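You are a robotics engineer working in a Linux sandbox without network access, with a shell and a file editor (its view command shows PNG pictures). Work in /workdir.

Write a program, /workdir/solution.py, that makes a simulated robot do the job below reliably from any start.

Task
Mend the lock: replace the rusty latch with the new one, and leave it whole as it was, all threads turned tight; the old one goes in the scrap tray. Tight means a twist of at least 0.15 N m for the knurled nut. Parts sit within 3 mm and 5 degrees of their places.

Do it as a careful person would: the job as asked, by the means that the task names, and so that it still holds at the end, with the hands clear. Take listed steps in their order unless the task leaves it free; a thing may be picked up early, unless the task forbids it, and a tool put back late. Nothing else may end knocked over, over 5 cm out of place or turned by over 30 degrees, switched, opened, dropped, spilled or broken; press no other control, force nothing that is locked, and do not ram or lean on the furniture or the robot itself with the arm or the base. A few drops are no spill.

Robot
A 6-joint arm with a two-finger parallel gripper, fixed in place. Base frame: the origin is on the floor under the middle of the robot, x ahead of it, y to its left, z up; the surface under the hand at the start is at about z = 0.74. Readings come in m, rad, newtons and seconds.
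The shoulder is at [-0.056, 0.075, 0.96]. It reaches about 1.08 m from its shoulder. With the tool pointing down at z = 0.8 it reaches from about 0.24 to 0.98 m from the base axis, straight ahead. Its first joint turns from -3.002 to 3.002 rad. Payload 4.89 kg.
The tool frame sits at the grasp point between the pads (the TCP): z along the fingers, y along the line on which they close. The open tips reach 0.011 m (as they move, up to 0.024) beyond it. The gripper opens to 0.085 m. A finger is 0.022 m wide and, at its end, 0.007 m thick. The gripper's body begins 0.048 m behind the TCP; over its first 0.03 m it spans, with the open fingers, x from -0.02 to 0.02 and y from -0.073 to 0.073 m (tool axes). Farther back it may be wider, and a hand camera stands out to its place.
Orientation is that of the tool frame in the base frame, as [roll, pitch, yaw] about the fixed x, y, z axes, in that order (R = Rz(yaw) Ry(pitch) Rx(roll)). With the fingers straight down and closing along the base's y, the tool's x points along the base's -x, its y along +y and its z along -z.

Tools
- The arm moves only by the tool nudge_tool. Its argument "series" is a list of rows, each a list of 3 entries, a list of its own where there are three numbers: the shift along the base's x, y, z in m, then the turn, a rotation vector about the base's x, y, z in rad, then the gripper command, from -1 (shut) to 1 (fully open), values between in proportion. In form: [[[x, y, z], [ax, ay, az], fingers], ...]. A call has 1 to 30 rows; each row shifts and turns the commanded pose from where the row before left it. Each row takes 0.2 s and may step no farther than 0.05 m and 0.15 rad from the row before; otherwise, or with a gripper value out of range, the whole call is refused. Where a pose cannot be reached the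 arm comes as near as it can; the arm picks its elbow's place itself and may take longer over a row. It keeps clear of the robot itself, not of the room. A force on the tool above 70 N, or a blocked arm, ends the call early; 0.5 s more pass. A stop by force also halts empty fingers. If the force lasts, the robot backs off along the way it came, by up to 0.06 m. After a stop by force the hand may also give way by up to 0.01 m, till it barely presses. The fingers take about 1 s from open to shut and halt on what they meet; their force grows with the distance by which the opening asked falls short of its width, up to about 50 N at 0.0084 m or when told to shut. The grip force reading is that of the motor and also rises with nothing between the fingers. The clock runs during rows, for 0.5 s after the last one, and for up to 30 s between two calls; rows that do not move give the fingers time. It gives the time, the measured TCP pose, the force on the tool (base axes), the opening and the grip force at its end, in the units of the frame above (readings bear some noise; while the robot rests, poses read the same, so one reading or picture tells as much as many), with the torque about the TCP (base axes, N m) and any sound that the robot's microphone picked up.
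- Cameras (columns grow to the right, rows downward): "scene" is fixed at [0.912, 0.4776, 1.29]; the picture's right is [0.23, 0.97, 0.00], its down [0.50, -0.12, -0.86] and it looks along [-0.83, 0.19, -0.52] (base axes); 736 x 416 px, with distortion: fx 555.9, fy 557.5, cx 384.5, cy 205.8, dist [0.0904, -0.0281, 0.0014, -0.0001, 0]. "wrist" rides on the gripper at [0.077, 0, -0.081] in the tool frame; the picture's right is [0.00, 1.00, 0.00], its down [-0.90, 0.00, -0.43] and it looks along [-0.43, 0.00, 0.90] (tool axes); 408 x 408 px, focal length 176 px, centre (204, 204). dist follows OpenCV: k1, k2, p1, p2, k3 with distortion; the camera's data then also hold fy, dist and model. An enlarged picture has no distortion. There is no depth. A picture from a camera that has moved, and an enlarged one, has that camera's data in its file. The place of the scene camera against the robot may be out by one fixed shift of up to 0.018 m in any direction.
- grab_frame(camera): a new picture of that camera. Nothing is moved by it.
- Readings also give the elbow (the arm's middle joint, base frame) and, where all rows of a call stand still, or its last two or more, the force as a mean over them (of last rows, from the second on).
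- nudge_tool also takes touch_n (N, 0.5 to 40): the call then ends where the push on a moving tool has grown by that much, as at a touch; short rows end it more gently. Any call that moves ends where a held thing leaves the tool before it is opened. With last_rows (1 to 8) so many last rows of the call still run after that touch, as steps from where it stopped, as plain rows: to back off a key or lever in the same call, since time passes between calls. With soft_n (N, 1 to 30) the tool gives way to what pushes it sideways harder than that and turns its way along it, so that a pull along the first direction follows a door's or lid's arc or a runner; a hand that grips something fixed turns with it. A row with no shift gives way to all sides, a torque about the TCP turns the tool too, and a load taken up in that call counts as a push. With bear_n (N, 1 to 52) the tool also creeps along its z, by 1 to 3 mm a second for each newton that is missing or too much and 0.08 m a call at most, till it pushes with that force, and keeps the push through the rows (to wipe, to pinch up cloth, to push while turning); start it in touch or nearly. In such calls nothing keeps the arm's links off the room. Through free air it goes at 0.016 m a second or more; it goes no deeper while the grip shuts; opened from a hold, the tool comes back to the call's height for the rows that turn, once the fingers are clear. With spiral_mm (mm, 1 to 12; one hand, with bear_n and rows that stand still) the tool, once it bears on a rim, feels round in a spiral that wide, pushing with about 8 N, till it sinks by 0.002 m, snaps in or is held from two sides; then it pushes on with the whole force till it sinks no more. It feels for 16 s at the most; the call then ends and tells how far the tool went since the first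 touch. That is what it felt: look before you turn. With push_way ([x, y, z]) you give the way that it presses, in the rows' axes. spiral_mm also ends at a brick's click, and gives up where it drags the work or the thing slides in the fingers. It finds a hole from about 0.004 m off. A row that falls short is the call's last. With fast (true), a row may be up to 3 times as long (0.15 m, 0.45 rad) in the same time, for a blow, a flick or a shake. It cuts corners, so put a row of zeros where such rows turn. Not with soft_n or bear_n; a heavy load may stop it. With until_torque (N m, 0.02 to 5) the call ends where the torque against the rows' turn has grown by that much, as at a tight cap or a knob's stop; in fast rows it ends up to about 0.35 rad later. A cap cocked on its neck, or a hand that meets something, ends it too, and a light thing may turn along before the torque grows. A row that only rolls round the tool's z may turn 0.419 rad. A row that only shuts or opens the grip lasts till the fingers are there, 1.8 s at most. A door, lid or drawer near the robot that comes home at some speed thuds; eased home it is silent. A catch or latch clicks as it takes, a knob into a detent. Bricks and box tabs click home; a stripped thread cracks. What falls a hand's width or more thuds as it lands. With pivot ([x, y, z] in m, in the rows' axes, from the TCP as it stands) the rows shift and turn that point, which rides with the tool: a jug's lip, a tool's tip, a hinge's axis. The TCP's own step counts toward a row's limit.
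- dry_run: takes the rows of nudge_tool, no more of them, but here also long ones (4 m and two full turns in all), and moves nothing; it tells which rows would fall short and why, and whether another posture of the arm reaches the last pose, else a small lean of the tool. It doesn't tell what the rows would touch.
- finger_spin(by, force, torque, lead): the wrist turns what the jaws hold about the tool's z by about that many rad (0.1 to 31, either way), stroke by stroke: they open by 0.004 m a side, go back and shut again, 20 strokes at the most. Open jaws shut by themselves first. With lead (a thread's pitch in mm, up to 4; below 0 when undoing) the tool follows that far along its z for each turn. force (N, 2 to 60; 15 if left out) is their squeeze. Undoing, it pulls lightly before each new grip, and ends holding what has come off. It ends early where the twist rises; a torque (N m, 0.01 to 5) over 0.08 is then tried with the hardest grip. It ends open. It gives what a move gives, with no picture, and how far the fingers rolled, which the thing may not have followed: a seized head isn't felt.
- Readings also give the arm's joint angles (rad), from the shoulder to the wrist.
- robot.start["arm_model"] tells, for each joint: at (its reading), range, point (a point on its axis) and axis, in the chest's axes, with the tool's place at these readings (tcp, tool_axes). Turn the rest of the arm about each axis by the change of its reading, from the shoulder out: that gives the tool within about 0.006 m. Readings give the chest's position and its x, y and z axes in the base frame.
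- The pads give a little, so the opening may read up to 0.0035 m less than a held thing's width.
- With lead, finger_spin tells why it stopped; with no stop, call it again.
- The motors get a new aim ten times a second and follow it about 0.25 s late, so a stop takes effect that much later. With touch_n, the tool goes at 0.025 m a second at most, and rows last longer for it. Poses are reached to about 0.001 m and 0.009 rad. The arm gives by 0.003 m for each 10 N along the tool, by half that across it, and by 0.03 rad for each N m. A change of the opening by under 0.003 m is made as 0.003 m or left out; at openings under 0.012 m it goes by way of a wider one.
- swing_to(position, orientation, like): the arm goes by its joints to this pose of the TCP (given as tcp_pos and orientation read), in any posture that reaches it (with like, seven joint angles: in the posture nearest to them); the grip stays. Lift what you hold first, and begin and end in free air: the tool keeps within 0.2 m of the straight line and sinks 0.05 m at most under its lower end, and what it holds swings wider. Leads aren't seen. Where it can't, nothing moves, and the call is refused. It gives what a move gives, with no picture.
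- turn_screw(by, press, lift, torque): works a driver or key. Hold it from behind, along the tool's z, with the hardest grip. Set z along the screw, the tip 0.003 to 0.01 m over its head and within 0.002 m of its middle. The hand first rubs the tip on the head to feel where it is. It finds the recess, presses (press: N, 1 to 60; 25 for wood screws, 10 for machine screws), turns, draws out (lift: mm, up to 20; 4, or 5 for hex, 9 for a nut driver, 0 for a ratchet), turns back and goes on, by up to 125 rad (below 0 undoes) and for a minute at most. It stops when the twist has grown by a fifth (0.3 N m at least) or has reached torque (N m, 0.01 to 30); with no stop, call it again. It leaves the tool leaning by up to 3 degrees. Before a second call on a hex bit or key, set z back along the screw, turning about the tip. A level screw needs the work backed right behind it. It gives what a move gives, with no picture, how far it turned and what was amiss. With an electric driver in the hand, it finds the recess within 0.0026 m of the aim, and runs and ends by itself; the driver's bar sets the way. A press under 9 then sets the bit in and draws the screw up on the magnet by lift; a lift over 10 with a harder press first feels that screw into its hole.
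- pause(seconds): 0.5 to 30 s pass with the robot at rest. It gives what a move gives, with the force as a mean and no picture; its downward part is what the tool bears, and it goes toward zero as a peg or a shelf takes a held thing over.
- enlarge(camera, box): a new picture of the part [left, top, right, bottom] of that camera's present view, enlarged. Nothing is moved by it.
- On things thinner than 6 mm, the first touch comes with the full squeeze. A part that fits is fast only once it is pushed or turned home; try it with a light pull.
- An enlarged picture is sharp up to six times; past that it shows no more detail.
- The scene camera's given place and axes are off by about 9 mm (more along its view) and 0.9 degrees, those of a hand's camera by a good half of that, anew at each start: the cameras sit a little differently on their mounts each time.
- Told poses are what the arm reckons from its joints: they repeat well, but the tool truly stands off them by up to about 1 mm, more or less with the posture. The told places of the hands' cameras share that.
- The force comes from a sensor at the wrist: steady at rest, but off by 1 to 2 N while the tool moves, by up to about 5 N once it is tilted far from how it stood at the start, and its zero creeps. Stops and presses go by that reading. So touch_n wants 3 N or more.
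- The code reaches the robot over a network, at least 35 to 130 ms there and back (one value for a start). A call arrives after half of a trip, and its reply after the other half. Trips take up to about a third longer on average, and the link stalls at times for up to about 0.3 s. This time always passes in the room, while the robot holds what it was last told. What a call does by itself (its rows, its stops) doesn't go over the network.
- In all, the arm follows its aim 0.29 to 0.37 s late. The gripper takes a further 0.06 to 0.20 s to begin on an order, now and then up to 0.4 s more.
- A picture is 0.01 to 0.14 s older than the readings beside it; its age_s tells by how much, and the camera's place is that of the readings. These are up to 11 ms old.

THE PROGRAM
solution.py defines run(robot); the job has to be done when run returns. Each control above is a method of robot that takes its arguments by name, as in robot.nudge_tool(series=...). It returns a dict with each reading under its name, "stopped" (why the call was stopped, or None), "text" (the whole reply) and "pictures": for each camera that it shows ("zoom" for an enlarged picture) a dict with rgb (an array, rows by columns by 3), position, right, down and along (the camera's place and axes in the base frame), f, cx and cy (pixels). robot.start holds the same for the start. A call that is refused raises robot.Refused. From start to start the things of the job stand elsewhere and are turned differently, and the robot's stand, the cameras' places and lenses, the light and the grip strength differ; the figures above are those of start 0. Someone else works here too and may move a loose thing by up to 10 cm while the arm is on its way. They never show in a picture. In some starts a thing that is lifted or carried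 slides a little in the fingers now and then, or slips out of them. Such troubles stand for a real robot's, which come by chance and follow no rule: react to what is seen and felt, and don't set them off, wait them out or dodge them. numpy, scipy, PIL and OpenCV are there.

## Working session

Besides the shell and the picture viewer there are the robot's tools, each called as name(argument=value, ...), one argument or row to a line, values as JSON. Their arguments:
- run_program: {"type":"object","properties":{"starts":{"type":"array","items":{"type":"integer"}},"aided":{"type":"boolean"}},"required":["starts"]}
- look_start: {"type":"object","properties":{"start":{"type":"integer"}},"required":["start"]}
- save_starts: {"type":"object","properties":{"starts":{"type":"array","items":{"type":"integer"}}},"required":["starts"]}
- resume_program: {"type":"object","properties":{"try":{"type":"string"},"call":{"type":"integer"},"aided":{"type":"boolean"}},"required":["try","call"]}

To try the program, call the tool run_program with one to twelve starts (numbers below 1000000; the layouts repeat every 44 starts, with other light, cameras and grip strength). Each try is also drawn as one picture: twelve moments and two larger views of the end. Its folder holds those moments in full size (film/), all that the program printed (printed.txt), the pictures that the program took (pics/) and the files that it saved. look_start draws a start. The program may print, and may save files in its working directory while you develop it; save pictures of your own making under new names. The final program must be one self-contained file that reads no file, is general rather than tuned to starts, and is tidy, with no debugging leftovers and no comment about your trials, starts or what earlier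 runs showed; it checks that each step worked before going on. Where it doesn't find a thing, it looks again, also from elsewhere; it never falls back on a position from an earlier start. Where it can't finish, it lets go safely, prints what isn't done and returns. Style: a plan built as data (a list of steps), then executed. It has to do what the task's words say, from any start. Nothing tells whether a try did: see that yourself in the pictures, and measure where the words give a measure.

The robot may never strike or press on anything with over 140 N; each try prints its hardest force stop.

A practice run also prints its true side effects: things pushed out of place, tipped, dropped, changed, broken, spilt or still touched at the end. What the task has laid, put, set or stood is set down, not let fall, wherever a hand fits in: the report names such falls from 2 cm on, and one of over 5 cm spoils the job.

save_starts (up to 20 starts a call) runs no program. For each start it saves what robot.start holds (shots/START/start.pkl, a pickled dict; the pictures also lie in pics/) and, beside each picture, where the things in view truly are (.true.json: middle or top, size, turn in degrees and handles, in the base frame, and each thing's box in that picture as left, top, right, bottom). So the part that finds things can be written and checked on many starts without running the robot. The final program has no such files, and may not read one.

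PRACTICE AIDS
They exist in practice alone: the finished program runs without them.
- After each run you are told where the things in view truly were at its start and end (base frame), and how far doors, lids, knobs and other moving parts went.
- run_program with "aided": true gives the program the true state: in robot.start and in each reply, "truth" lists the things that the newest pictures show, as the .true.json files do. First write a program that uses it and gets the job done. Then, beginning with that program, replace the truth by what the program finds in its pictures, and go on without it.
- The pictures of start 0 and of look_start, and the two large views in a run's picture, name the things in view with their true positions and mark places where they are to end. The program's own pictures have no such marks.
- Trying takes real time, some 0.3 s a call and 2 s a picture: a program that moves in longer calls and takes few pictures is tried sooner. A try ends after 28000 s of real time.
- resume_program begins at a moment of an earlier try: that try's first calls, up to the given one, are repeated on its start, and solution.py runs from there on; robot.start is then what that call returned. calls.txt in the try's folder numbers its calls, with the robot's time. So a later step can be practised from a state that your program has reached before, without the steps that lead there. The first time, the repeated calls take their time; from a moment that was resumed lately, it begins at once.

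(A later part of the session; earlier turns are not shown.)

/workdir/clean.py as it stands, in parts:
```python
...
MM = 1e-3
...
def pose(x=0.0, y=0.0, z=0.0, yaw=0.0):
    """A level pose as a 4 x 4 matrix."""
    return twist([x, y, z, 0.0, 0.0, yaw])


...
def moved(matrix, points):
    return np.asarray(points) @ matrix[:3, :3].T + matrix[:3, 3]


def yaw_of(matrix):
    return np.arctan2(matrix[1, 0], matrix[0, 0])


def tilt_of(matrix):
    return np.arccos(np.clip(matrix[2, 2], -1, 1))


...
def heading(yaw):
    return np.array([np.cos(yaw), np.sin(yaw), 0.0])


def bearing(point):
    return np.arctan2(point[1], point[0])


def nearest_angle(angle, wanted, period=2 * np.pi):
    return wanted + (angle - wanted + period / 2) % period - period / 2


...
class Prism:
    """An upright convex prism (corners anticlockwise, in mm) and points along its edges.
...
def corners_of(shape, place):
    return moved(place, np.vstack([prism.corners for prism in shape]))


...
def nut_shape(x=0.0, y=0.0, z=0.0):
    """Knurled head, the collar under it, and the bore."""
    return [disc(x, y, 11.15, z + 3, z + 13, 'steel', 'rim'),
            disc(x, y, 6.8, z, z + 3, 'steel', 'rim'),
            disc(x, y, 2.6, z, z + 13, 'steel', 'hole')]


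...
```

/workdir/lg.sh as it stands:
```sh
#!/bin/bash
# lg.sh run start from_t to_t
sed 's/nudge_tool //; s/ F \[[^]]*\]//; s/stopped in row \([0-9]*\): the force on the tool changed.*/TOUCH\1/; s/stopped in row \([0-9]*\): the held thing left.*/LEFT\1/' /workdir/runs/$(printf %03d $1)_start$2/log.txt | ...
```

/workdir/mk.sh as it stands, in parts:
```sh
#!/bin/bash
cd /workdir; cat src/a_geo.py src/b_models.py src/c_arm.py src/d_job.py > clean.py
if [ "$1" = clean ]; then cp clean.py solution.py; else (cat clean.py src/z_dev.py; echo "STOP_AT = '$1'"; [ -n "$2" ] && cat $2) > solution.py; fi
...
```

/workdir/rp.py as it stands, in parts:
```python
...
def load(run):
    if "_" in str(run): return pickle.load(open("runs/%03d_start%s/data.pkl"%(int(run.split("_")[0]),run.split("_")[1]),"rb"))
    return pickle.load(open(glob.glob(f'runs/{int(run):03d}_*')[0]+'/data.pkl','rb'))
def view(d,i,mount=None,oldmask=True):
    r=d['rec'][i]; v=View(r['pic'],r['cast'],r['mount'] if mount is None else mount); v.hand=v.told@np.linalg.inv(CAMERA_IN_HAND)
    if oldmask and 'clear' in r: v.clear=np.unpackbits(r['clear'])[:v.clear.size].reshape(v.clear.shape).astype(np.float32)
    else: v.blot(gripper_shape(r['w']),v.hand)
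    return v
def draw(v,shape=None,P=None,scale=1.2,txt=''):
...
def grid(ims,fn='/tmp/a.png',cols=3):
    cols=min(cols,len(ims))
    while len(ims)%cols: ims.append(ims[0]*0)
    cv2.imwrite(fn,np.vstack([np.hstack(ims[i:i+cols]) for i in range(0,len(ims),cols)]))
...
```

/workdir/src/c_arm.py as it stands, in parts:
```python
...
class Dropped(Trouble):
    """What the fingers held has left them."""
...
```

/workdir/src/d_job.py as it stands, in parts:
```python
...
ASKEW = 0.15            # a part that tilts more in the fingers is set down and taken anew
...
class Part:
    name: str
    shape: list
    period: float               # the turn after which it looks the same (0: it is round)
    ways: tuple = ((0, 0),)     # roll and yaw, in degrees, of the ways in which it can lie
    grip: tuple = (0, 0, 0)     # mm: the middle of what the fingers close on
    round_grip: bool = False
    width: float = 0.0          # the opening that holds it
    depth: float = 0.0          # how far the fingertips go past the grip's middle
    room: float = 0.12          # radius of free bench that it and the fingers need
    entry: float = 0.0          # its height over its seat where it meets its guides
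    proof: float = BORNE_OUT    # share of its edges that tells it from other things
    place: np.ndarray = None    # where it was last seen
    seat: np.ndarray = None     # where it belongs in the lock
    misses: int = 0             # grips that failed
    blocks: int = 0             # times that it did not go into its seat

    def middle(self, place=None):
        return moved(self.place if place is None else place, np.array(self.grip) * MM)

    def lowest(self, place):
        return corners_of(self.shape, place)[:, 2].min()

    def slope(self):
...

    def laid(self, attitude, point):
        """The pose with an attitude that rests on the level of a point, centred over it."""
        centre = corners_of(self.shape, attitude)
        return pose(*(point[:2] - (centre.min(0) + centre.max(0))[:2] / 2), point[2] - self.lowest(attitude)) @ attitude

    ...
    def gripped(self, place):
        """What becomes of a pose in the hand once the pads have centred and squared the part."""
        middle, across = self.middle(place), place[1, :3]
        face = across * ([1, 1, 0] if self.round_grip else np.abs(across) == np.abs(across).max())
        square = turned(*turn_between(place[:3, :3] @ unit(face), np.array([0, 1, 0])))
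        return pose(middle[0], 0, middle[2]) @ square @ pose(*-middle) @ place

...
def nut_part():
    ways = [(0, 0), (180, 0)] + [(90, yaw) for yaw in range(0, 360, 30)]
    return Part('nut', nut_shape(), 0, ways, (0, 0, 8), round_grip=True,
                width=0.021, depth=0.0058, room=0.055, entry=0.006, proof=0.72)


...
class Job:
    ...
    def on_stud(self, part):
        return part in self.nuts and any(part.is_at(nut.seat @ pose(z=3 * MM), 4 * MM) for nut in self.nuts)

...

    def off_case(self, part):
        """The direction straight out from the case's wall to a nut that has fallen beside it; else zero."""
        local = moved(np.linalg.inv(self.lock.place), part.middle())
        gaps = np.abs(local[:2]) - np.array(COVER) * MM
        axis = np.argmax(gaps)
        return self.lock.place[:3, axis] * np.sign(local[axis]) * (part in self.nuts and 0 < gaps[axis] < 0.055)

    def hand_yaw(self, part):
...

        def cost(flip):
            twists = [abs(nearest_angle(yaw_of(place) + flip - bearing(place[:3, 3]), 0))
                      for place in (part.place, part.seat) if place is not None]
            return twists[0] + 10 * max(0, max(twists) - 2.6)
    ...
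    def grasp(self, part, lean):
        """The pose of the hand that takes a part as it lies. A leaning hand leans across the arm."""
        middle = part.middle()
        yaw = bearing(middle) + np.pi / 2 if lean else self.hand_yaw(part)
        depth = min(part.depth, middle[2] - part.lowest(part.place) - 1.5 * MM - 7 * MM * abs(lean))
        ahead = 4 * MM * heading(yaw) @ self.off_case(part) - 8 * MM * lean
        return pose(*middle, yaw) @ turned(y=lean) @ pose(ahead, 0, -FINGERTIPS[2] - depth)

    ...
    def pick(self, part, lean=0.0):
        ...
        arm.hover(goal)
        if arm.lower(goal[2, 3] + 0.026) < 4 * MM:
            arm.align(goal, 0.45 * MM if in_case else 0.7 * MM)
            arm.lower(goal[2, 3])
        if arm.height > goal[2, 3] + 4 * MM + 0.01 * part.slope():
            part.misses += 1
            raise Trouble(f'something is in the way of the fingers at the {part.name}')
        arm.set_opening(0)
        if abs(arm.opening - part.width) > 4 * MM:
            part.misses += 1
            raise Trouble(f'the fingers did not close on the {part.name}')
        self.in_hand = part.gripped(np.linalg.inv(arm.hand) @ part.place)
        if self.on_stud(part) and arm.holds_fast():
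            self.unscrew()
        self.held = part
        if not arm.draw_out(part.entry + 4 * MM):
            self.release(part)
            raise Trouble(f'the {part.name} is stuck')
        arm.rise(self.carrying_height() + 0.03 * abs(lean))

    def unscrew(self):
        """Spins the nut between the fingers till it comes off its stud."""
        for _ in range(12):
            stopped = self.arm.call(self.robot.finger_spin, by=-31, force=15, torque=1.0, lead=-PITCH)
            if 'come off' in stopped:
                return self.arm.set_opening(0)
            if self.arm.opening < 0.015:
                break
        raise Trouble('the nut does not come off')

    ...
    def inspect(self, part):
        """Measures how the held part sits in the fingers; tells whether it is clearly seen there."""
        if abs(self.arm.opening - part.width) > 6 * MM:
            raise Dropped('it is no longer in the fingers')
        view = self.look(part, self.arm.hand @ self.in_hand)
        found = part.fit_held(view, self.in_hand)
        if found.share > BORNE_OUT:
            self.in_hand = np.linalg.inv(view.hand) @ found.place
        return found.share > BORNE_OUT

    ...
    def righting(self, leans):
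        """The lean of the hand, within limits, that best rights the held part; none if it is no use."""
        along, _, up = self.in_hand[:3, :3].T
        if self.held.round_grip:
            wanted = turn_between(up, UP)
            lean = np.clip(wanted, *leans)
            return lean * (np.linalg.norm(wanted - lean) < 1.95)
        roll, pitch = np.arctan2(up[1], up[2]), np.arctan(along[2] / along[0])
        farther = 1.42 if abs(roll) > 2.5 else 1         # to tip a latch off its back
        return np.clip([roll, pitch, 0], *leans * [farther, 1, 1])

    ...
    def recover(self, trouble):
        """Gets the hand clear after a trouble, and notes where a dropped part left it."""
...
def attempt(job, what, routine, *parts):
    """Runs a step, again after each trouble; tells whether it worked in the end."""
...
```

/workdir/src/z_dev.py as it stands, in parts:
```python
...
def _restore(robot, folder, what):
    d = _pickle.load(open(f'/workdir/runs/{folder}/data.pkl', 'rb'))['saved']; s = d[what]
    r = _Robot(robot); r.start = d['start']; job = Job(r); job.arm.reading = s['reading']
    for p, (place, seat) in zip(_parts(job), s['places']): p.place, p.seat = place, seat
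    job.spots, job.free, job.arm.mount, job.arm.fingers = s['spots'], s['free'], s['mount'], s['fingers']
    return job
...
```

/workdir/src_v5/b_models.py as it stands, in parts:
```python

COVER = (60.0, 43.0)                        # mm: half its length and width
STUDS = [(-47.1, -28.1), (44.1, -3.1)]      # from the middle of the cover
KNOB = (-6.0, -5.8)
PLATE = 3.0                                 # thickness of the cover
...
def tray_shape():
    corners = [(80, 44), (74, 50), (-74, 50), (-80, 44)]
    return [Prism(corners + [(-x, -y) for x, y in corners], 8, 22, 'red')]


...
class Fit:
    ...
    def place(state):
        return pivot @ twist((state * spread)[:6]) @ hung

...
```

run_program(
  starts=[120,124,125,126,127,128,129,130,131,132,133,134],
  aided=false,
)

```text
start 120: the program ran to its end; ended at 1153 s after 320 calls; force stops 0; side effects: none; picture: runs/053_start120/film.png
truly, at the start (base frame, m): new latch middle [0.261, 0.504, 0.748], turned 118.0 degrees; lock cover middle [0.405, 0.65, 0.794], turned 0.0 degrees; knurled nut middle [0.358, 0.622, 0.791], turned 0.0 degrees; knurled nut middle [0.449, 0.647, 0.791], turned 0.0 degrees; rusty latch middle [0.426, 0.669, 0.769], turned 0.0 degrees; scrap tray top [0.106, 0.681, 0.744], turned 38.0 degrees
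truly, at the end (base frame, m): new latch middle [0.425, 0.669, 0.769], turned 0.0 degrees; lock cover middle [0.405, 0.65, 0.794], turned 0.0 degrees; knurled nut middle [0.358, 0.622, 0.791], turned 166.0 degrees; knurled nut middle [0.449, 0.647, 0.791], turned 173.0 degrees; rusty latch middle [0.111, 0.681, 0.752], turned 38.0 degrees; scrap tray top [0.106, 0.681, 0.744], turned 38.0 degrees; shank middle [0.603, 0.64, 0.779], turned 0.0 degrees; leather sole middle [0.655, 0.749, 0.779], turned 0.0 degrees; parts board middle [0.655, 0.69, 0.767], turned 0.0 degrees; cork filler middle [0.709, 0.641, 0.762], turned 0.0 degrees; toe plate middle [0.769, 0.641, 0.762], turned 0.0 degrees
The lock is mended and the rusty latch is in the scrap tray.

start 124: the program ran to its end; ended at 1447 s after 504 calls; force stops 0; side effects: none; picture: runs/053_start124/film.png
truly, at the start (base frame, m): new latch middle [0.304, 0.576, 0.748], turned 6.0 degrees; lock cover middle [0.405, 0.75, 0.794], turned 0.0 degrees; knurled nut middle [0.358, 0.722, 0.791], turned 0.0 degrees; knurled nut middle [0.449, 0.747, 0.791], turned 0.0 degrees; rusty latch middle [0.426, 0.769, 0.769], turned 0.0 degrees; scrap tray top [0.135, 0.758, 0.744], turned -139.0 degrees
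truly, at the end (base frame, m): new latch middle [0.426, 0.769, 0.769], turned 0.0 degrees; lock cover middle [0.406, 0.75, 0.794], turned 0.0 degrees; knurled nut middle [0.358, 0.722, 0.791], turned 149.0 degrees; knurled nut middle [0.449, 0.747, 0.791], turned 150.0 degrees; rusty latch middle [0.141, 0.759, 0.752], turned 41.0 degrees; scrap tray top [0.135, 0.758, 0.744], turned -139.0 degrees; shank middle [0.603, 0.74, 0.779], turned 0.0 degrees; leather sole middle [0.655, 0.849, 0.779], turned 0.0 degrees; parts board middle [0.655, 0.79, 0.767], turned 0.0 degrees; cork filler middle [0.709, 0.741, 0.762], turned 0.0 degrees; toe plate middle [0.769, 0.741, 0.762], turned 0.0 degrees; scrap tray middle [0.135, 0.758, 0.751], turned -139.0 degrees
Trouble while trying to fit the new latch: it left the fingers
Trouble while trying to put the cover back: the fingers did not close on the cover
The lock is mended and the rusty latch is in the scrap tray.

start 125: the program ran to its end; ended at 1192 s after 355 calls; force stops 0; side effects: none; picture: runs/053_start125/film.png
truly, at the start (base frame, m): new latch middle [0.112, 0.609, 0.748], turned 47.0 degrees; lock cover middle [0.505, 0.65, 0.794], turned 0.0 degrees; knurled nut middle [0.458, 0.622, 0.791], turned 0.0 degrees; knurled nut middle [0.549, 0.647, 0.791], turned 0.0 degrees; rusty latch middle [0.526, 0.669, 0.769], turned 0.0 degrees; scrap tray top [0.331, 0.6, 0.744], turned 76.0 degrees; folded blue shorts middle [-0.235, 0.787, 0.764], turned 1.0 degrees; scrap tray middle [0.331, 0.6, 0.751], turned 76.0 degrees; folded blue shorts middle [-0.238, 0.78, 0.748], turned -1.0 degrees
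truly, at the end (base frame, m): new latch middle [0.526, 0.669, 0.769], turned 0.0 degrees; lock cover middle [0.505, 0.65, 0.794], turned 0.0 degrees; knurled nut middle [0.458, 0.622, 0.791], turned 1.0 degrees; knurled nut middle [0.549, 0.647, 0.791], turned -56.0 degrees; rusty latch middle [0.333, 0.599, 0.752], turned 76.0 degrees; scrap tray top [0.331, 0.6, 0.744], turned 76.0 degrees; shank middle [0.703, 0.64, 0.779], turned 0.0 degrees; leather sole middle [0.755, 0.749, 0.779], turned 0.0 degrees; leaflet middle [0.374, 0.889, 0.873], turned 5.0 degrees; parts board middle [0.755, 0.69, 0.767], turned 0.0 degrees; scrap tray middle [0.331, 0.6, 0.751], turned 76.0 degrees; cork filler middle [0.809, 0.641, 0.762], turned 0.0 degrees; toe plate middle [0.869, 0.641, 0.762], turned 0.0 degrees
Trouble while trying to screw the second nut tight: the fingers did not close on the nut
The lock is mended and the rusty latch is in the scrap tray.

start 126: the program ran to its end; ended at 1231 s after 408 calls; force stops 0; side effects: none; picture: runs/053_start126/film.png
truly, at the start (base frame, m): new latch middle [0.246, 0.573, 0.748], turned -177.0 degrees; lock cover middle [0.455, 0.7, 0.794], turned 0.0 degrees; knurled nut middle [0.408, 0.672, 0.791], turned 0.0 degrees; knurled nut middle [0.499, 0.697, 0.791], turned 0.0 degrees; scrap tray top [0.258, 0.72, 0.744], turned -165.0 degrees
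truly, at the end (base frame, m): new latch middle [0.476, 0.719, 0.769], turned 0.0 degrees; lock cover middle [0.456, 0.701, 0.794], turned 0.0 degrees; knurled nut middle [0.408, 0.672, 0.791], turned 86.0 degrees; knurled nut middle [0.499, 0.697, 0.791], turned 5.0 degrees; rusty latch middle [0.26, 0.72, 0.752], turned 15.0 degrees; scrap tray top [0.258, 0.72, 0.744], turned -165.0 degrees; shank middle [0.653, 0.69, 0.779], turned 0.0 degrees; leather sole middle [0.705, 0.799, 0.779], turned 0.0 degrees; parts board middle [0.705, 0.74, 0.767], turned 0.0 degrees; cork filler middle [0.759, 0.691, 0.762], turned 0.0 degrees; scrap tray middle [0.258, 0.72, 0.751], turned -165.0 degrees; toe plate middle [0.819, 0.691, 0.762], turned 0.0 degrees; leaflet middle [0.176, 0.919, 0.873], turned -2.0 degrees
Trouble while trying to put the rusty latch in the scrap tray: it left the fingers
Trouble while trying to screw the first nut tight: it left the fingers
The lock is mended and the rusty latch is in the scrap tray.

start 127: the program ran to its end; ended at 1218 s after 349 calls; force stops 0; side effects: none; picture: runs/053_start127/film.png
truly, at the start (base frame, m): new latch middle [0.778, 0.497, 0.748], turned -133.0 degrees; lock cover middle [0.817, 0.315, 0.794], turned -45.0 degrees; knurled nut middle [0.764, 0.328, 0.791], turned -45.0 degrees; knurled nut middle [0.846, 0.282, 0.791], turned -45.0 degrees; rusty latch middle [0.845, 0.314, 0.769], turned -45.0 degrees; scrap tray top [0.485, 0.57, 0.744], turned 29.0 degrees; scrap tray middle [0.485, 0.57, 0.751], turned 29.0 degrees
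truly, at the end (base frame, m): new latch middle [0.844, 0.314, 0.769], turned -45.0 degrees; lock cover middle [0.817, 0.315, 0.794], turned -45.0 degrees; knurled nut middle [0.764, 0.328, 0.791], turned 123.0 degrees; knurled nut middle [0.846, 0.282, 0.791], turned 98.0 degrees; shank middle [0.949, 0.168, 0.779], turned -45.0 degrees; leather sole middle [1.063, 0.208, 0.779], turned -45.0 degrees; parts board middle [1.022, 0.166, 0.767], turned -45.0 degrees; cork filler middle [1.025, 0.094, 0.762], turned -45.0 degrees; leaflet middle [0.921, 0.624, 0.873], turned -42.0 degrees; toe plate middle [1.068, 0.051, 0.762], turned -45.0 degrees
Trouble while trying to fit the new latch: it left the fingers
The lock is mended and the rusty latch is in the scrap tray.

start 128: the program ran to its end; ended at 1194 s after 368 calls; force stops 0; side effects: none; picture: runs/053_start128/film.png
truly, at the start (base frame, m): new latch middle [0.214, 0.556, 0.748], turned -154.0 degrees; lock cover middle [0.455, 0.75, 0.794], turned 0.0 degrees; knurled nut middle [0.408, 0.722, 0.791], turned 0.0 degrees; knurled nut middle [0.499, 0.747, 0.791], turned 0.0 degrees; rusty latch middle [0.476, 0.769, 0.769], turned 0.0 degrees; scrap tray top [0.197, 0.796, 0.744], turned 53.0 degrees
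truly, at the end (base frame, m): new latch middle [0.476, 0.769, 0.769], turned 0.0 degrees; lock cover middle [0.455, 0.75, 0.794], turned 0.0 degrees; knurled nut middle [0.408, 0.722, 0.791], turned -179.0 degrees; knurled nut middle [0.499, 0.747, 0.791], turned 6.0 degrees; rusty latch middle [0.2, 0.797, 0.752], turned 53.0 degrees; scrap tray top [0.197, 0.796, 0.744], turned 53.0 degrees; shank middle [0.653, 0.74, 0.779], turned 0.0 degrees; leather sole middle [0.705, 0.849, 0.779], turned 0.0 degrees; parts board middle [0.705, 0.79, 0.767], turned 0.0 degrees; cork filler middle [0.759, 0.741, 0.762], turned 0.0 degrees; scrap tray middle [0.197, 0.796, 0.751], turned 53.0 degrees; toe plate middle [0.819, 0.741, 0.762], turned 0.0 degrees; leaflet middle [0.244, 1.024, 0.873], turned -5.0 degrees
Trouble while trying to put the cover back: it left the fingers
The lock is mended and the rusty latch is in the scrap tray.

start 129: the program ran to its end; ended at 1265 s after 427 calls; force stops 0; side effects: none; picture: runs/053_start129/film.png
truly, at the start (base frame, m): new latch middle [0.264, 0.59, 0.748], turned 6.0 degrees; lock cover middle [0.455, 0.75, 0.794], turned 0.0 degrees; knurled nut middle [0.408, 0.722, 0.791], turned 0.0 degrees; knurled nut middle [0.499, 0.747, 0.791], turned 0.0 degrees; rusty latch middle [0.476, 0.769, 0.769], turned 0.0 degrees; scrap tray top [0.11, 0.785, 0.744], turned 0.0 degrees; scrap tray middle [0.11, 0.785, 0.751], turned 0.0 degrees
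truly, at the end (base frame, m): new latch middle [0.476, 0.769, 0.769], turned 0.0 degrees; lock cover middle [0.454, 0.75, 0.794], turned 0.0 degrees; knurled nut middle [0.408, 0.722, 0.791], turned 178.0 degrees; knurled nut middle [0.499, 0.747, 0.791], turned -30.0 degrees; rusty latch middle [0.11, 0.786, 0.752], turned 0.0 degrees; scrap tray top [0.11, 0.785, 0.744], turned 0.0 degrees; shank middle [0.653, 0.74, 0.779], turned 0.0 degrees; leather sole middle [0.705, 0.849, 0.779], turned 0.0 degrees; parts board middle [0.705, 0.79, 0.767], turned 0.0 degrees; cork filler middle [0.759, 0.741, 0.762], turned 0.0 degrees; leaflet middle [0.313, 1.027, 0.873], turned 2.0 degrees; toe plate middle [0.819, 0.741, 0.762], turned 0.0 degrees
Trouble while trying to unscrew the second nut and lay it aside: it left the fingers
Trouble while trying to put the cover back: it left the fingers
Trouble while trying to put the cover back: it left the fingers
The lock is mended and the rusty latch is in the scrap tray.

start 130: the program ran to its end; ended at 1163 s after 315 calls; force stops 0; side effects: none; picture: runs/053_start130/film.png
truly, at the start (base frame, m): new latch middle [0.303, 0.495, 0.748], turned 4.0 degrees; lock cover middle [0.505, 0.65, 0.794], turned 0.0 degrees; knurled nut middle [0.458, 0.622, 0.791], turned 0.0 degrees; knurled nut middle [0.549, 0.647, 0.791], turned 0.0 degrees; rusty latch middle [0.526, 0.669, 0.769], turned 0.0 degrees; scrap tray top [0.172, 0.643, 0.744], turned 54.0 degrees
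truly, at the end (base frame, m): new latch middle [0.525, 0.669, 0.769], turned 0.0 degrees; lock cover middle [0.505, 0.65, 0.794], turned 0.0 degrees; knurled nut middle [0.458, 0.622, 0.791], turned -178.0 degrees; knurled nut middle [0.549, 0.647, 0.791], turned -2.0 degrees; rusty latch middle [0.176, 0.643, 0.752], turned 54.0 degrees; scrap tray top [0.172, 0.643, 0.744], turned 54.0 degrees; shank middle [0.703, 0.64, 0.779], turned 0.0 degrees; leather sole middle [0.755, 0.749, 0.779], turned 0.0 degrees; parts board middle [0.755, 0.69, 0.767], turned 0.0 degrees; cork filler middle [0.809, 0.641, 0.762], turned 0.0 degrees; leaflet middle [0.355, 0.902, 0.873], turned -12.0 degrees; toe plate middle [0.869, 0.641, 0.762], turned 0.0 degrees
The lock is mended and the rusty latch is in the scrap tray.

start 131: the program ran to its end; ended at 1144 s after 320 calls; force stops 0; side effects: none; picture: runs/053_start131/film.png
truly, at the start (base frame, m): new latch middle [0.225, 0.733, 0.748], turned 160.0 degrees; lock cover middle [0.405, 0.65, 0.794], turned 0.0 degrees; knurled nut middle [0.358, 0.622, 0.791], turned 0.0 degrees; knurled nut middle [0.449, 0.647, 0.791], turned 0.0 degrees; scrap tray top [0.274, 0.521, 0.744], turned 113.0 degrees
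truly, at the end (base frame, m): new latch middle [0.426, 0.67, 0.769], turned 0.0 degrees; lock cover middle [0.405, 0.65, 0.794], turned 0.0 degrees; knurled nut middle [0.358, 0.622, 0.791], turned 173.0 degrees; knurled nut middle [0.449, 0.647, 0.791], turned -30.0 degrees; rusty latch middle [0.275, 0.526, 0.752], turned 113.0 degrees; scrap tray top [0.274, 0.521, 0.744], turned 113.0 degrees; shank middle [0.603, 0.64, 0.779], turned 0.0 degrees; leather sole middle [0.655, 0.749, 0.779], turned 0.0 degrees; parts board middle [0.655, 0.69, 0.767], turned 0.0 degrees; scrap tray middle [0.274, 0.521, 0.751], turned 113.0 degrees; cork filler middle [0.709, 0.641, 0.762], turned 0.0 degrees; leaflet middle [0.27, 0.946, 0.873], turned 3.0 degrees; toe plate middle [0.769, 0.641, 0.762], turned 0.0 degrees
The lock is mended and the rusty latch is in the scrap tray.

start 132: the program ran to its end; ended at 1286 s after 492 calls; force stops 0; side effects: none; picture: runs/053_start132/film.png
truly, at the start (base frame, m): new latch middle [0.25, 0.624, 0.748], turned -95.0 degrees; lock cover middle [0.405, 0.7, 0.794], turned 0.0 degrees; knurled nut middle [0.358, 0.672, 0.791], turned 0.0 degrees; knurled nut middle [0.449, 0.697, 0.791], turned 0.0 degrees; rusty latch middle [0.426, 0.719, 0.769], turned 0.0 degrees; scrap tray top [0.054, 0.583, 0.744], turned -46.0 degrees; scrap tray middle [0.054, 0.583, 0.751], turned -46.0 degrees
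truly, at the end (base frame, m): new latch middle [0.425, 0.719, 0.769], turned 0.0 degrees; lock cover middle [0.404, 0.7, 0.794], turned 0.0 degrees; knurled nut middle [0.358, 0.672, 0.791], turned 164.0 degrees; knurled nut middle [0.359, 0.611, 0.75], turned -90.0 degrees; rusty latch middle [0.055, 0.588, 0.752], turned 134.0 degrees; scrap tray top [0.054, 0.583, 0.744], turned -46.0 degrees; shank middle [0.603, 0.69, 0.779], turned 0.0 degrees; leaflet middle [0.186, 0.936, 0.873], turned 20.0 degrees; scrap tray middle [0.054, 0.583, 0.751], turned -46.0 degrees; leather sole middle [0.655, 0.799, 0.779], turned 0.0 degrees; parts board middle [0.655, 0.74, 0.767], turned 0.0 degrees
Trouble while trying to screw the second nut tight: it left the fingers
Trouble while trying to screw the second nut tight: something is in the way of the fingers at the nut
Trouble while trying to screw the second nut tight: the fingers did not close on the nut
Trouble while trying to screw the second nut tight: something is in the way of the fingers at the nut
Trouble while trying to screw the second nut tight: the fingers did not close on the nut
Trouble while trying to screw the second nut tight: something is in the way of the fingers at the nut
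Trouble while trying to screw the second nut tight: the fingers did not close on the nut
Trouble while trying to screw the second nut tight: something is in the way of the fingers at the nut
Trouble while trying to screw the second nut tight: the fingers did not close on the nut
Trouble while trying to screw the second nut tight: something is in the way of the fingers at the nut
Trouble while trying to screw the second nut tight: the fingers did not close on the nut
Trouble while trying to screw the second nut tight: something is in the way of the fingers at the nut
Not done: screw the second nut tight.

start 133: the program ran to its end; ended at 1152 s after 332 calls; force stops 0; side effects: none; picture: runs/053_start133/film.png
truly, at the start (base frame, m): new latch middle [0.104, 0.708, 0.748], turned -70.0 degrees; lock cover middle [0.405, 0.75, 0.794], turned 0.0 degrees; knurled nut middle [0.358, 0.722, 0.791], turned 0.0 degrees; knurled nut middle [0.449, 0.747, 0.791], turned 0.0 degrees; rusty latch middle [0.426, 0.769, 0.769], turned 0.0 degrees; scrap tray top [0.27, 0.679, 0.744], turned -76.0 degrees
truly, at the end (base frame, m): new latch middle [0.426, 0.769, 0.769], turned 0.0 degrees; lock cover middle [0.406, 0.75, 0.794], turned 0.0 degrees; knurled nut middle [0.358, 0.722, 0.791], turned 172.0 degrees; knurled nut middle [0.449, 0.747, 0.791], turned 153.0 degrees; rusty latch middle [0.27, 0.681, 0.752], turned 104.0 degrees; scrap tray top [0.27, 0.679, 0.744], turned -76.0 degrees; shank middle [0.603, 0.74, 0.779], turned 0.0 degrees; leather sole middle [0.655, 0.849, 0.779], turned 0.0 degrees; scrap tray middle [0.27, 0.679, 0.751], turned -76.0 degrees; parts board middle [0.655, 0.79, 0.767], turned 0.0 degrees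; leaflet middle [0.236, 0.98, 0.873], turned -1.0 degrees; cork filler middle [0.709, 0.741, 0.762], turned 0.0 degrees; toe plate middle [0.769, 0.741, 0.762], turned 0.0 degrees
The lock is mended and the rusty latch is in the scrap tray.

start 134: the program ran to its end; ended at 1197 s after 333 calls; force stops 0; side effects: none; picture: runs/053_start134/film.png
truly, at the start (base frame, m): new latch middle [0.214, 0.688, 0.748], turned 124.0 degrees; lock cover middle [0.405, 0.8, 0.794], turned 0.0 degrees; knurled nut middle [0.358, 0.772, 0.791], turned 0.0 degrees; knurled nut middle [0.449, 0.797, 0.791], turned 0.0 degrees; rusty latch middle [0.426, 0.819, 0.769], turned 0.0 degrees; scrap tray top [0.149, 0.822, 0.744], turned -171.0 degrees
truly, at the end (base frame, m): new latch middle [0.426, 0.819, 0.769], turned 0.0 degrees; lock cover middle [0.404, 0.8, 0.794], turned 0.0 degrees; knurled nut middle [0.358, 0.772, 0.791], turned 178.0 degrees; knurled nut middle [0.449, 0.797, 0.791], turned 152.0 degrees; rusty latch middle [0.15, 0.823, 0.752], turned 10.0 degrees; scrap tray top [0.149, 0.822, 0.744], turned -170.0 degrees; shank middle [0.603, 0.79, 0.779], turned 0.0 degrees; leather sole middle [0.655, 0.899, 0.779], turned 0.0 degrees; parts board middle [0.655, 0.84, 0.767], turned 0.0 degrees; leaflet middle [0.274, 1.047, 0.873], turned 15.0 degrees; cork filler middle [0.709, 0.791, 0.762], turned 0.0 degrees; scrap tray middle [0.149, 0.822, 0.751], turned -170.0 degrees; toe plate middle [0.769, 0.791, 0.762], turned 0.0 degrees
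The lock is mended and the rusty latch is in the scrap tray.
```

```bash
cd /workdir; ./lg.sh 53 132 | grep -v search | awk '/STEP screw the second/{f=1} f' | cut -c1-150 | head -42; cat rp.py | head -40
```

```text
958.5 STEP screw the second nut tight call 292 cpu 16
963.4 fit#38 locate nut [87, 88] 1.00 (333.4 446.6 740.1 | 1.5 -0.7 150.3) 
971.1 299 [333.3 446. 792.6] w 0.0364 
972.4 align 2 [-0.8, 0.5, -0.9] [0.4, 0.1, -1.0]
975.6 303 [332.8 446.8 765.8] w 0.0364 
978.4 305 [332.4 446.7 775. ] w 0.0216 
983.3 307 [414.5 628.5 837.3] w 0.0 LEFT9
983.3 TROUBLE it left the fingers
985.9 308 pause [414.6 628.5 837.2] w 0.0 
994.2 fit#39 locate nut [91, 92] 0.20 (415.3 631.0 760.4 | 90.8 0.1 3.2) 
1000.8 fit#40 spot nut [94] 0.54 (420.8 646.8 764.1 | 87.5 0.7 89.1) 
1000.8 fit#41 spot nut [95] 0.68 (389.0 646.8 763.8 | 85.5 -0.3 -88.2) 
1000.8 fit#42 spot nut [96] 0.57 (435.9 646.9 764.0 | 90.9 -0.2 -89.2) 
1000.8 fit#43 spot nut [97] 0.46 (389.2 647.8 794.5 | 89.5 -0.5 0.2) 
1000.8 fit#44 spot nut [98] 0.60 (435.6 646.9 764.0 | 90.1 -0.1 -89.0) 
1000.8 fit#45 spot nut [99] 0.67 (389.0 646.8 763.7 | 85.5 -0.2 -88.3) 
1008.9 fit#46 spot nut [101] 0.60 (390.6 642.5 790.4 | 88.1 -0.5 -89.5) 
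1008.9 fit#47 spot nut [102] 0.63 (568.1 694.2 734.4 | -0.5 0.4 0.0) 
1008.9 fit#48 spot nut [103] 0.50 (427.5 643.7 797.6 | 86.7 0.4 -63.9) 
1008.9 fit#49 spot nut [104] 0.64 (422.3 647.3 758.9 | 86.6 -0.1 90.1) 
1008.9 fit#50 spot nut [105] 0.69 (389.3 647.4 758.6 | 87.8 -0.1 -89.1) 
1008.9 fit#51 spot nut [106] 0.52 (556.4 686.5 755.6 | -1.0 1.1 -0.0) 
1018.5 fit#52 spot nut [108] 0.91 (346.5 611.8 751.7 | 89.7 -0.3 88.9) 
1020.5 fit#53 confirm nut [108, 109] 0.90 (348.2 611.8 749.0 | 88.8 0.4 88.3) 
1030.7 fit#54 locate nut [110, 111] 0.93 (346.0 610.7 750.9 | 90.3 1.1 89.3) 
1038.7 348 [354.2 610.7 794.5] w 0.0356 
1038.7 align 1 [-0.6, -0.3, -3.8] [-0.6, -0.3, -3.8]
1040.6 350 [354.3 611.2 780.9] w 0.0356 TOUCH6
1041.7 351 [354.3 611.2 780.9] w 0.0356 TOUCH3
1041.7 TROUBLE something is in the way of the fingers at the nut
1053.2 fit#55 locate nut [113, 114] 0.79 (346.1 610.7 751.4 | 90.0 0.1 88.7) 
1061.0 361 [354.6 606.9 796.3] w 0.0276 
1062.2 align 2 [-0.9, -0.4, 3.6] [0.4, 0.2, 3.5]
1065.4 365 [353. 606.4 769.7] w 0.0276 
1067.0 TROUBLE the fingers did not close on the nut
1078.7 fit#56 locate nut [117, 118] 0.92 (346.6 610.7 750.4 | 90.5 1.4 90.7) 
1086.1 376 [355.1 611.2 794.8] w 0.0364 
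1087.4 align 2 [-1.1, -0.4, 2.7] [0.4, 0.3, 2.6]
1089.3 380 [353.7 610.7 780.7] w 0.0369 TOUCH6
1090.5 381 [353.7 610.9 780.7] w 0.0364 TOUCH3
1090.5 TROUBLE something is in the way of the fingers at the nut
1102.0 fit#57 locate nut [121, 122] 0.80 (347.0 610.6 751.4 | 90.4 0.3 90.1) 
import pickle,sys,glob
from clean import *
np.set_printoptions(precision=2,suppress=True,linewidth=170)
SH={'lock':lock_shape,'cover':cover_shape,'nut':nut_shape,'scrap tray':tray_shape,'rusty latch':lambda:latch_shape('rust'),'new latch':lambda:latch_shape('brass')}
def load(run):
    if "_" in str(run): return pickle.load(open("runs/%03d_start%s/data.pkl"%(int(run.split("_")[0]),run.split("_")[1]),"rb"))
    return pickle.load(open(glob.glob(f'runs/{int(run):03d}_*')[0]+'/data.pkl','rb'))
def view(d,i,mount=None,oldmask=True):
    r=d['rec'][i]; v=View(r['pic'],r['cast'],r['mount'] if mount is None else mount); v.hand=v.told@np.linalg.inv(CAMERA_IN_HAND)
    if oldmask and 'clear' in r: v.clear=np.unpackbits(r['clear'])[:v.clear.size].reshape(v.clear.shape).astype(np.float32)
    else: v.blot(gripper_shape(r['w']),v.hand)
    return v
def draw(v,shape=None,P=None,scale=1.2,txt=''):
    im=cv2.resize((255*(v.rgb[:,:,::-1]/255)**.85).astype(np.uint8),None,fx=scale,fy=scale,interpolation=cv2.INTER_CUBIC)
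    cs,_=cv2.findContours((cv2.resize(v.clear,None,fx=scale,fy=scale)>.5).astype(np.uint8),cv2.RETR_LIST,cv2.CHAIN_APPROX_SIMPLE); cv2.drawContours(im,cs,-1,(255,128,0),1)
    if shape:
        m=match_edges(v,shape,P,.8); g=m.gaps(P,v.camera)
        for p,w,e in zip(v.pixels(moved(P,m.points)),m.merit,g):
            cv2.circle(im,tuple((((p+.5)*scale-.5)*16).astype(int)),16,(0,255,0) if w>.17 and abs(e)<.6 else (0,0,255),-1,cv2.LINE_AA,4)
    cv2.putText(im,txt,(5,18),0,.55,(255,0,255),2)
    return im
def grid(ims,fn='/tmp/a.png',cols=3):
    cols=min(cols,len(ims))
    while len(ims)%cols: ims.append(ims[0]*0)
    cv2.imwrite(fn,np.vstack([np.hstack(ims[i:i+cols]) for i in range(0,len(ims),cols)]))
if __name__=='__main__':
    ims=[]
    for a in sys.argv[1:]:
        run,items=a.split(':'); d=load(run)
        for it in items.split(','):
            if it[0]=='f':
                f=d['fits'][int(it[1:].rstrip('l'))]
                for i in f['ids'][-1 if it[-1]=='l' else -2:]: ims.append(draw(view(d,i),SH[f['name']](),f['out'][0],txt=f"{run} {it} {f['who']} {f['out'][1]:.2f}"))
            elif '.' in it:
                i,t=it.split('.'); v=view(d,int(i)); v.rgb=np.repeat(v.tints[t][:,:,None],3,2)*255; ims.append(draw(v,txt=it))
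            else: ims.append(draw(view(d,int(it)),txt=f'{run} {it}'))
    grid(ims)
```

View /workdir/runs/053_start132/film.png

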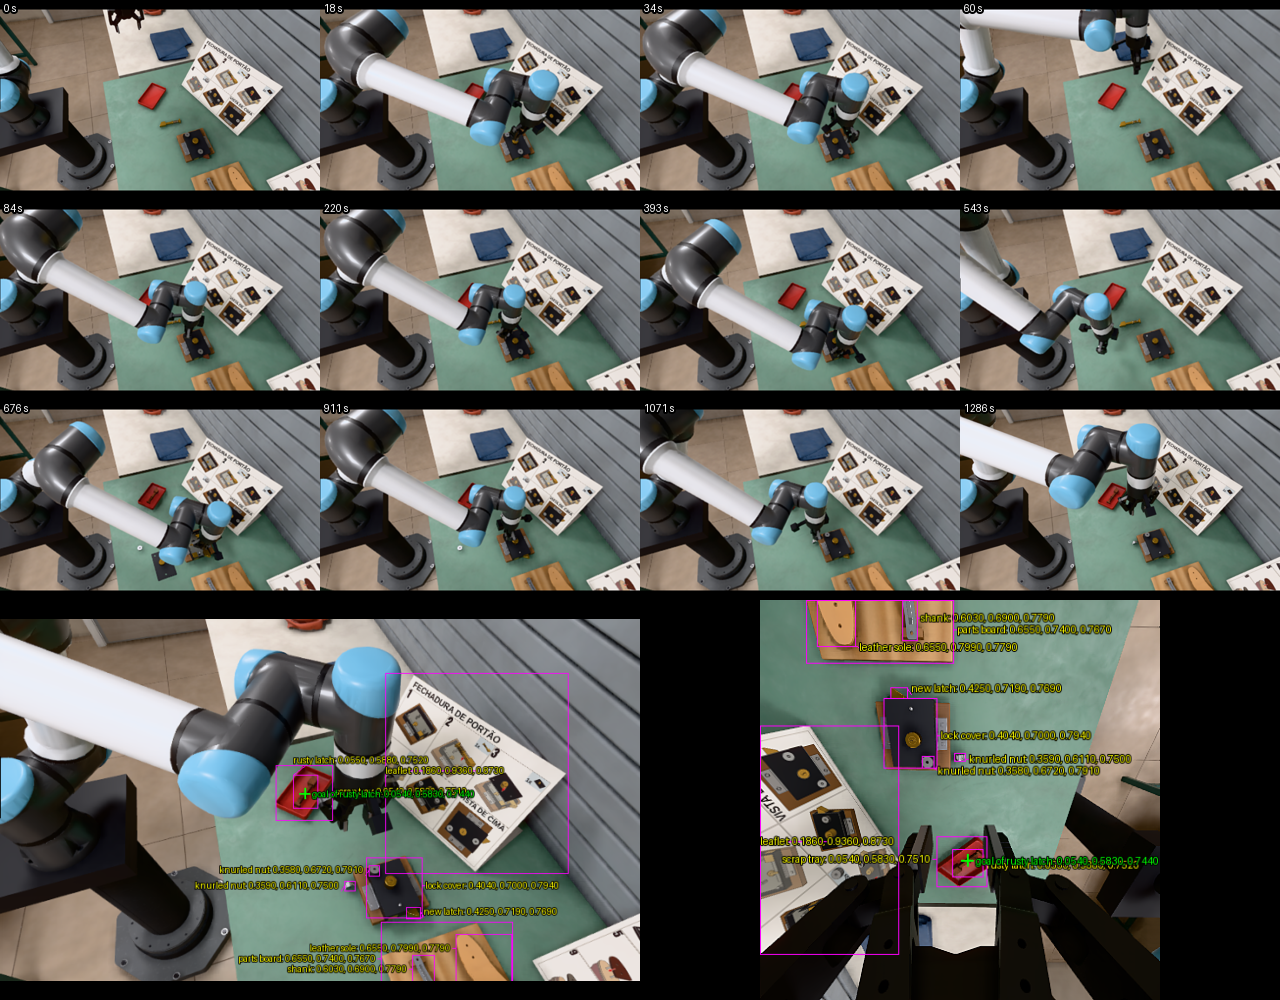

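```bash
cd /workdir; python3 - <<'E'
from rp import *
d=load('53_132')
ims=[draw(view(d,107),txt='107',scale=1.0), draw(view(d,111),nut_shape(),d['fits'][54]['out'][0],txt='111',scale=1.0), draw(view(d,4),txt='4',scale=1.0)]
grid(ims)
E
```

```text
(no output)
```

View /tmp/a.png

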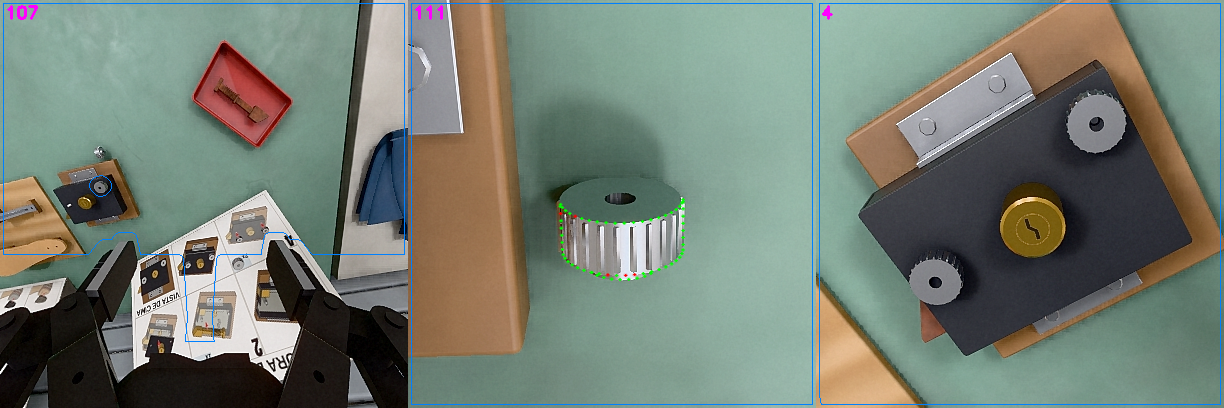

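```bash
cd /workdir; grep -HE "(spot|confirm|locate) nut" runs/0{3[1-9],4[0-3],52,53}_start*/log.txt | sed 's#runs/##; s#/log.txt: *[0-9.]* *# #' | awk '{for(i=1;i<=NF;i++) if($i ~ /^[01]\.[0-9][0-9]$/){s=$i; break}; if(s>=0.62 && s<0.84) print}' | cut -c1-125 | sort -t']' -k2 | head -60; sed -n '/def off_case/,/def carrying_height/p' src/d_job.py >/dev/null; ./lg.sh 53 132 1062 1068
```

```text
053_start132 fit#47 spot nut [102] 0.63 (568.1 694.2 734.4 | -0.5 0.4 0.0)  
053_start132 fit#49 spot nut [104] 0.64 (422.3 647.3 758.9 | 86.6 -0.1 90.1)  
053_start132 fit#45 spot nut [99] 0.67 (389.0 646.8 763.7 | 85.5 -0.2 -88.3)  
041_start57 fit#7 spot nut [22] 0.67 (438.9 647.0 761.5 | 88.2 0.3 -89.1)  T[0.5, 0.567, 0.75] 146.0 90
053_start132 fit#41 spot nut [95] 0.68 (389.0 646.8 763.8 | 85.5 -0.3 -88.2)  
041_start57 fit#9 spot nut [24] 0.68 (438.8 647.1 761.3 | 88.0 0.1 -89.0)  T[0.5, 0.567, 0.75] 146.0 90
053_start132 fit#50 spot nut [105] 0.69 (389.3 647.4 758.6 | 87.8 -0.1 -89.1)  
053_start126 fit#43 spot nut [98] 0.70 (438.3 646.4 761.9 | 95.1 0.2 -92.0)  
053_start132 fit#63 locate nut [141, 142] 0.72 (351.6 610.9 747.9 | 92.9 0.4 90.7)  
053_start132 fit#59 locate nut [128, 129] 0.77 (348.3 610.9 750.6 | 90.7 1.7 90.3)  
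053_start132 fit#55 locate nut [113, 114] 0.79 (346.1 610.7 751.4 | 90.0 0.1 88.7)  
040_start57 fit#20 confirm nut [47, 48] 0.79 (524.3 535.8 753.3 | -180.0 0.2 -0.0)  T[0.523, 0.536, 0.746] 45.0 180
040_start57 fit#19 spot nut [47] 0.79 (525.0 535.3 752.2 | 179.8 -0.3 -0.0)  T[0.523, 0.536, 0.746] 45.0 180
053_start132 fit#57 locate nut [121, 122] 0.80 (347.0 610.6 751.4 | 90.4 0.3 90.1)  
040_start57 fit#8 locate nut [20, 21] 0.80 (407.1 685.0 797.6 | 179.7 0.0 -0.0)  T[0.407, 0.685, 0.791] -128.0 180
053_start132 fit#61 locate nut [135, 136] 0.82 (350.2 610.4 752.0 | 90.2 1.8 89.5)  
040_start57 fit#57 locate nut [143, 144] 0.82 (416.0 645.2 756.8 | 0.2 0.1 0.2)  T[0.416, 0.645, 0.764] -144.0 0
040_start57 fit#33 confirm nut [75, 76] 0.83 (541.8 533.7 750.0 | 89.9 -1.5 -169.9)  T[0.54, 0.54, 0.75] 11.0 90
041_start57 fit#31 locate nut [69, 70] 0.83 (551.8 520.1 753.0 | -179.1 -0.2 43.1)  T[0.551, 0.52, 0.746] -118.0 180
041_start57 fit#30 locate nut [67, 68] 0.83 (552.1 519.9 751.8 | -179.9 0.3 43.1)  T[0.551, 0.52, 0.746] -118.0 180
1062.2 align 2 [-0.9, -0.4, 3.6] [0.4, 0.2, 3.5]
1065.4 365 [353. 606.4 769.7] w 0.0276 
1067.0 TROUBLE the fingers did not close on the nut
```

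```bash
cd /workdir; rm -rf src_v6; cp -r src src_v6; python3 - <<'E'
p='src/b_models.py'; s=open(p).read()
s=s.replace("""COVER = (60.0, 43.0)                        # mm: half its length and width
""","""COVER = (60.0, 43.0)                        # mm: half its length and width
TRAY = (80.0, 50.0)
""")
s=s.replace("""    corners = [(80, 44), (74, 50), (-74, 50), (-80, 44)]
    return [Prism(corners + [(-x, -y) for x, y in corners], 8, 22, 'red')]
""","""    x, y = TRAY
    corners = np.array([(x, y - 6), (x - 6, y), (6 - x, y), (-x, y - 6)])
    return [Prism(np.vstack([corners, -corners]), 8, 22, 'red')]
""")
open(p,'w').write(s)
p='src/d_job.py'; s=open(p).read()
def rep(a,b):
    global s
    assert s.count(a)==1, a
    s=s.replace(a,b)
rep("""    width: float = 0.0          # the opening that holds it
""","""    width: float = 0.0          # the opening that holds it
    thickness: float = np.inf   # the same, held by its flat faces
""")
rep("""    misses: int = 0             # grips that failed
""","""    misses: int = 0             # grips that failed in a row
""")
rep("""    def laid(self, attitude, point):""","""    def is_tipped(self):
        return self.round_grip and ASKEW < tilt_of(self.place) < np.pi - ASKEW

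    def fills(self, opening, slack):
        return min(self.width, self.thickness) - slack < opening < self.width + slack

    def laid(self, attitude, point):""")
rep("""        face = across * ([1, 1, 0] if self.round_grip else np.abs(across) == np.abs(across).max())
""","""        by_rim = self.round_grip and abs(across[2]) < 0.7
        face = across * ([1, 1, 0] if by_rim else np.abs(across) == np.abs(across).max())
""")
rep("""                width=0.021, depth=0.0058, room=0.055, entry=0.006, proof=0.72)""",
    """                width=0.021, thickness=0.012, depth=0.0058, room=0.055, entry=0.006, proof=0.74)""")
old=s[s.index("    def off_case(self, part):"):s.index("        def cost(flip):")]
rep(old,'''    def off_wall(self, nut):
        """The direction straight out from a wall of the lock or the tray to a nut beside it; else zero."""
        for thing, half, inside, outside in ((self.lock, COVER, 0, 55), (self.tray, TRAY, 35, 30)):
            local = moved(np.linalg.inv(thing.place), nut.middle())
            gaps = np.abs(local[:2]) / MM - half
            axis = np.argmax(gaps)
            if -inside < gaps[axis] < outside:
                return heading(yaw_of(thing.place) + axis * np.pi / 2) * np.sign(local[axis] * gaps[axis])
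        return np.zeros(3)

    def free_side(self, part):
        """The side on which the fingers keep clear of walls at a nut, or zero; another after each miss."""
        if part not in self.nuts or self.on_stud(part):
            return np.zeros(3)
        sides = [self.off_wall(part), np.zeros(3)] * 2
        sides = sides[1:] if part.is_tipped() else sides[:-1]
        sides += [heading(yaw_of(self.lock.place) + turn) for turn in np.radians([0, 90, 180, 270])]
        return sides[part.misses % len(sides)]

    def hand_yaw(self, part):
        """The hand's yaw for a part: camera towards the robot, and able to reach the seat too."""
        facing, side = bearing(part.place[:3, 3]), self.free_side(part)
        if side.any():      # the fingers close along the wall
            return nearest_angle(bearing(side), facing, np.pi)
        if part.is_tipped():
            return bearing(-part.place[:3, 2])
        if not part.period:
            return facing

''')
rep("""        middle = part.middle()
        yaw = bearing(middle) + np.pi / 2 if lean else self.hand_yaw(part)
""","""        middle, side = part.middle(), self.free_side(part)
        yaw = bearing(middle) + np.pi / 2 if lean else self.hand_yaw(part)
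""")
rep("""        ahead = 4 * MM * heading(yaw) @ self.off_case(part) - 8 * MM * lean
""","""        towards_wall = np.max((middle - corners_of(part.shape, part.place)) @ side)
        ahead = (14.5 * MM - towards_wall) * heading(yaw) @ side - 8 * MM * lean
""")
rep("""        if abs(arm.opening - part.width) > 4 * MM:
""","""        if not part.fills(arm.opening, 4 * MM):
""")
rep("""        self.held = part
        if not arm.draw_out""","""        self.held, part.misses = part, 0
        if not arm.draw_out""")
rep("""        if abs(self.arm.opening - part.width) > 6 * MM:
""","""        if not part.fills(self.arm.opening, 6 * MM):
""")
rep("""            return lean * (np.linalg.norm(wanted - lean) < 1.95)
""","""            well_held = abs(up[1]) < 0.7 and abs(self.held.middle(self.in_hand)[0]) < 6 * MM
            return lean * (well_held and np.linalg.norm(wanted - lean) < 1.95)
""")
rep("""    for _ in range(12):
        try:""","""    for _ in range(16):
        try:""")
open(p,'w').write(s)
E
cat > d9.py <<'E'
def scenario(robot):
    job = _restore(robot, '053_start132', 'screw the second nut tight'); nut = job.nuts[1]
    job.arm.reading = robot.start; job.arm.fingers = -1.0; job.held = nut; job.in_hand = pose(0, 0, -0.026)
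    job.recover(Dropped('drill'))
    attempt(job, 'screw', job.screw_on, nut); attempt(job, 'clear', job.withdraw)
E
./mk.sh '' d9.py
```

```text
(no output)
```

resume_program(
  try="053_start132",
  call=307,
  aided=true,
)

```text
start 132: the program ran to its end; ended at 1414 s after 169 calls; force stops 0; side effects: none; picture: runs/054_start132/film.png
truly, at the start (base frame, m): new latch middle [0.25, 0.624, 0.748], turned -95.0 degrees; lock cover middle [0.405, 0.7, 0.794], turned 0.0 degrees; knurled nut middle [0.358, 0.672, 0.791], turned 0.0 degrees; knurled nut middle [0.449, 0.697, 0.791], turned 0.0 degrees; rusty latch middle [0.426, 0.719, 0.769], turned 0.0 degrees; scrap tray top [0.054, 0.583, 0.744], turned -46.0 degrees; scrap tray middle [0.054, 0.583, 0.751], turned -46.0 degrees
truly, at the end (base frame, m): new latch middle [0.425, 0.719, 0.769], turned 0.0 degrees; lock cover middle [0.404, 0.7, 0.794], turned 0.0 degrees; knurled nut middle [0.358, 0.672, 0.791], turned 164.0 degrees; knurled nut middle [0.449, 0.697, 0.791], turned -62.0 degrees; shank middle [0.603, 0.69, 0.779], turned 0.0 degrees; leather sole middle [0.655, 0.799, 0.779], turned 0.0 degrees; parts board middle [0.655, 0.74, 0.767], turned 0.0 degrees; cork filler middle [0.709, 0.691, 0.762], turned 0.0 degrees; leaflet middle [0.186, 0.936, 0.873], turned 20.0 degrees; toe plate middle [0.769, 0.691, 0.762], turned 0.0 degrees
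Trouble while trying to screw: something is in the way of the fingers at the nut
Trouble while trying to screw: it left the fingers
```

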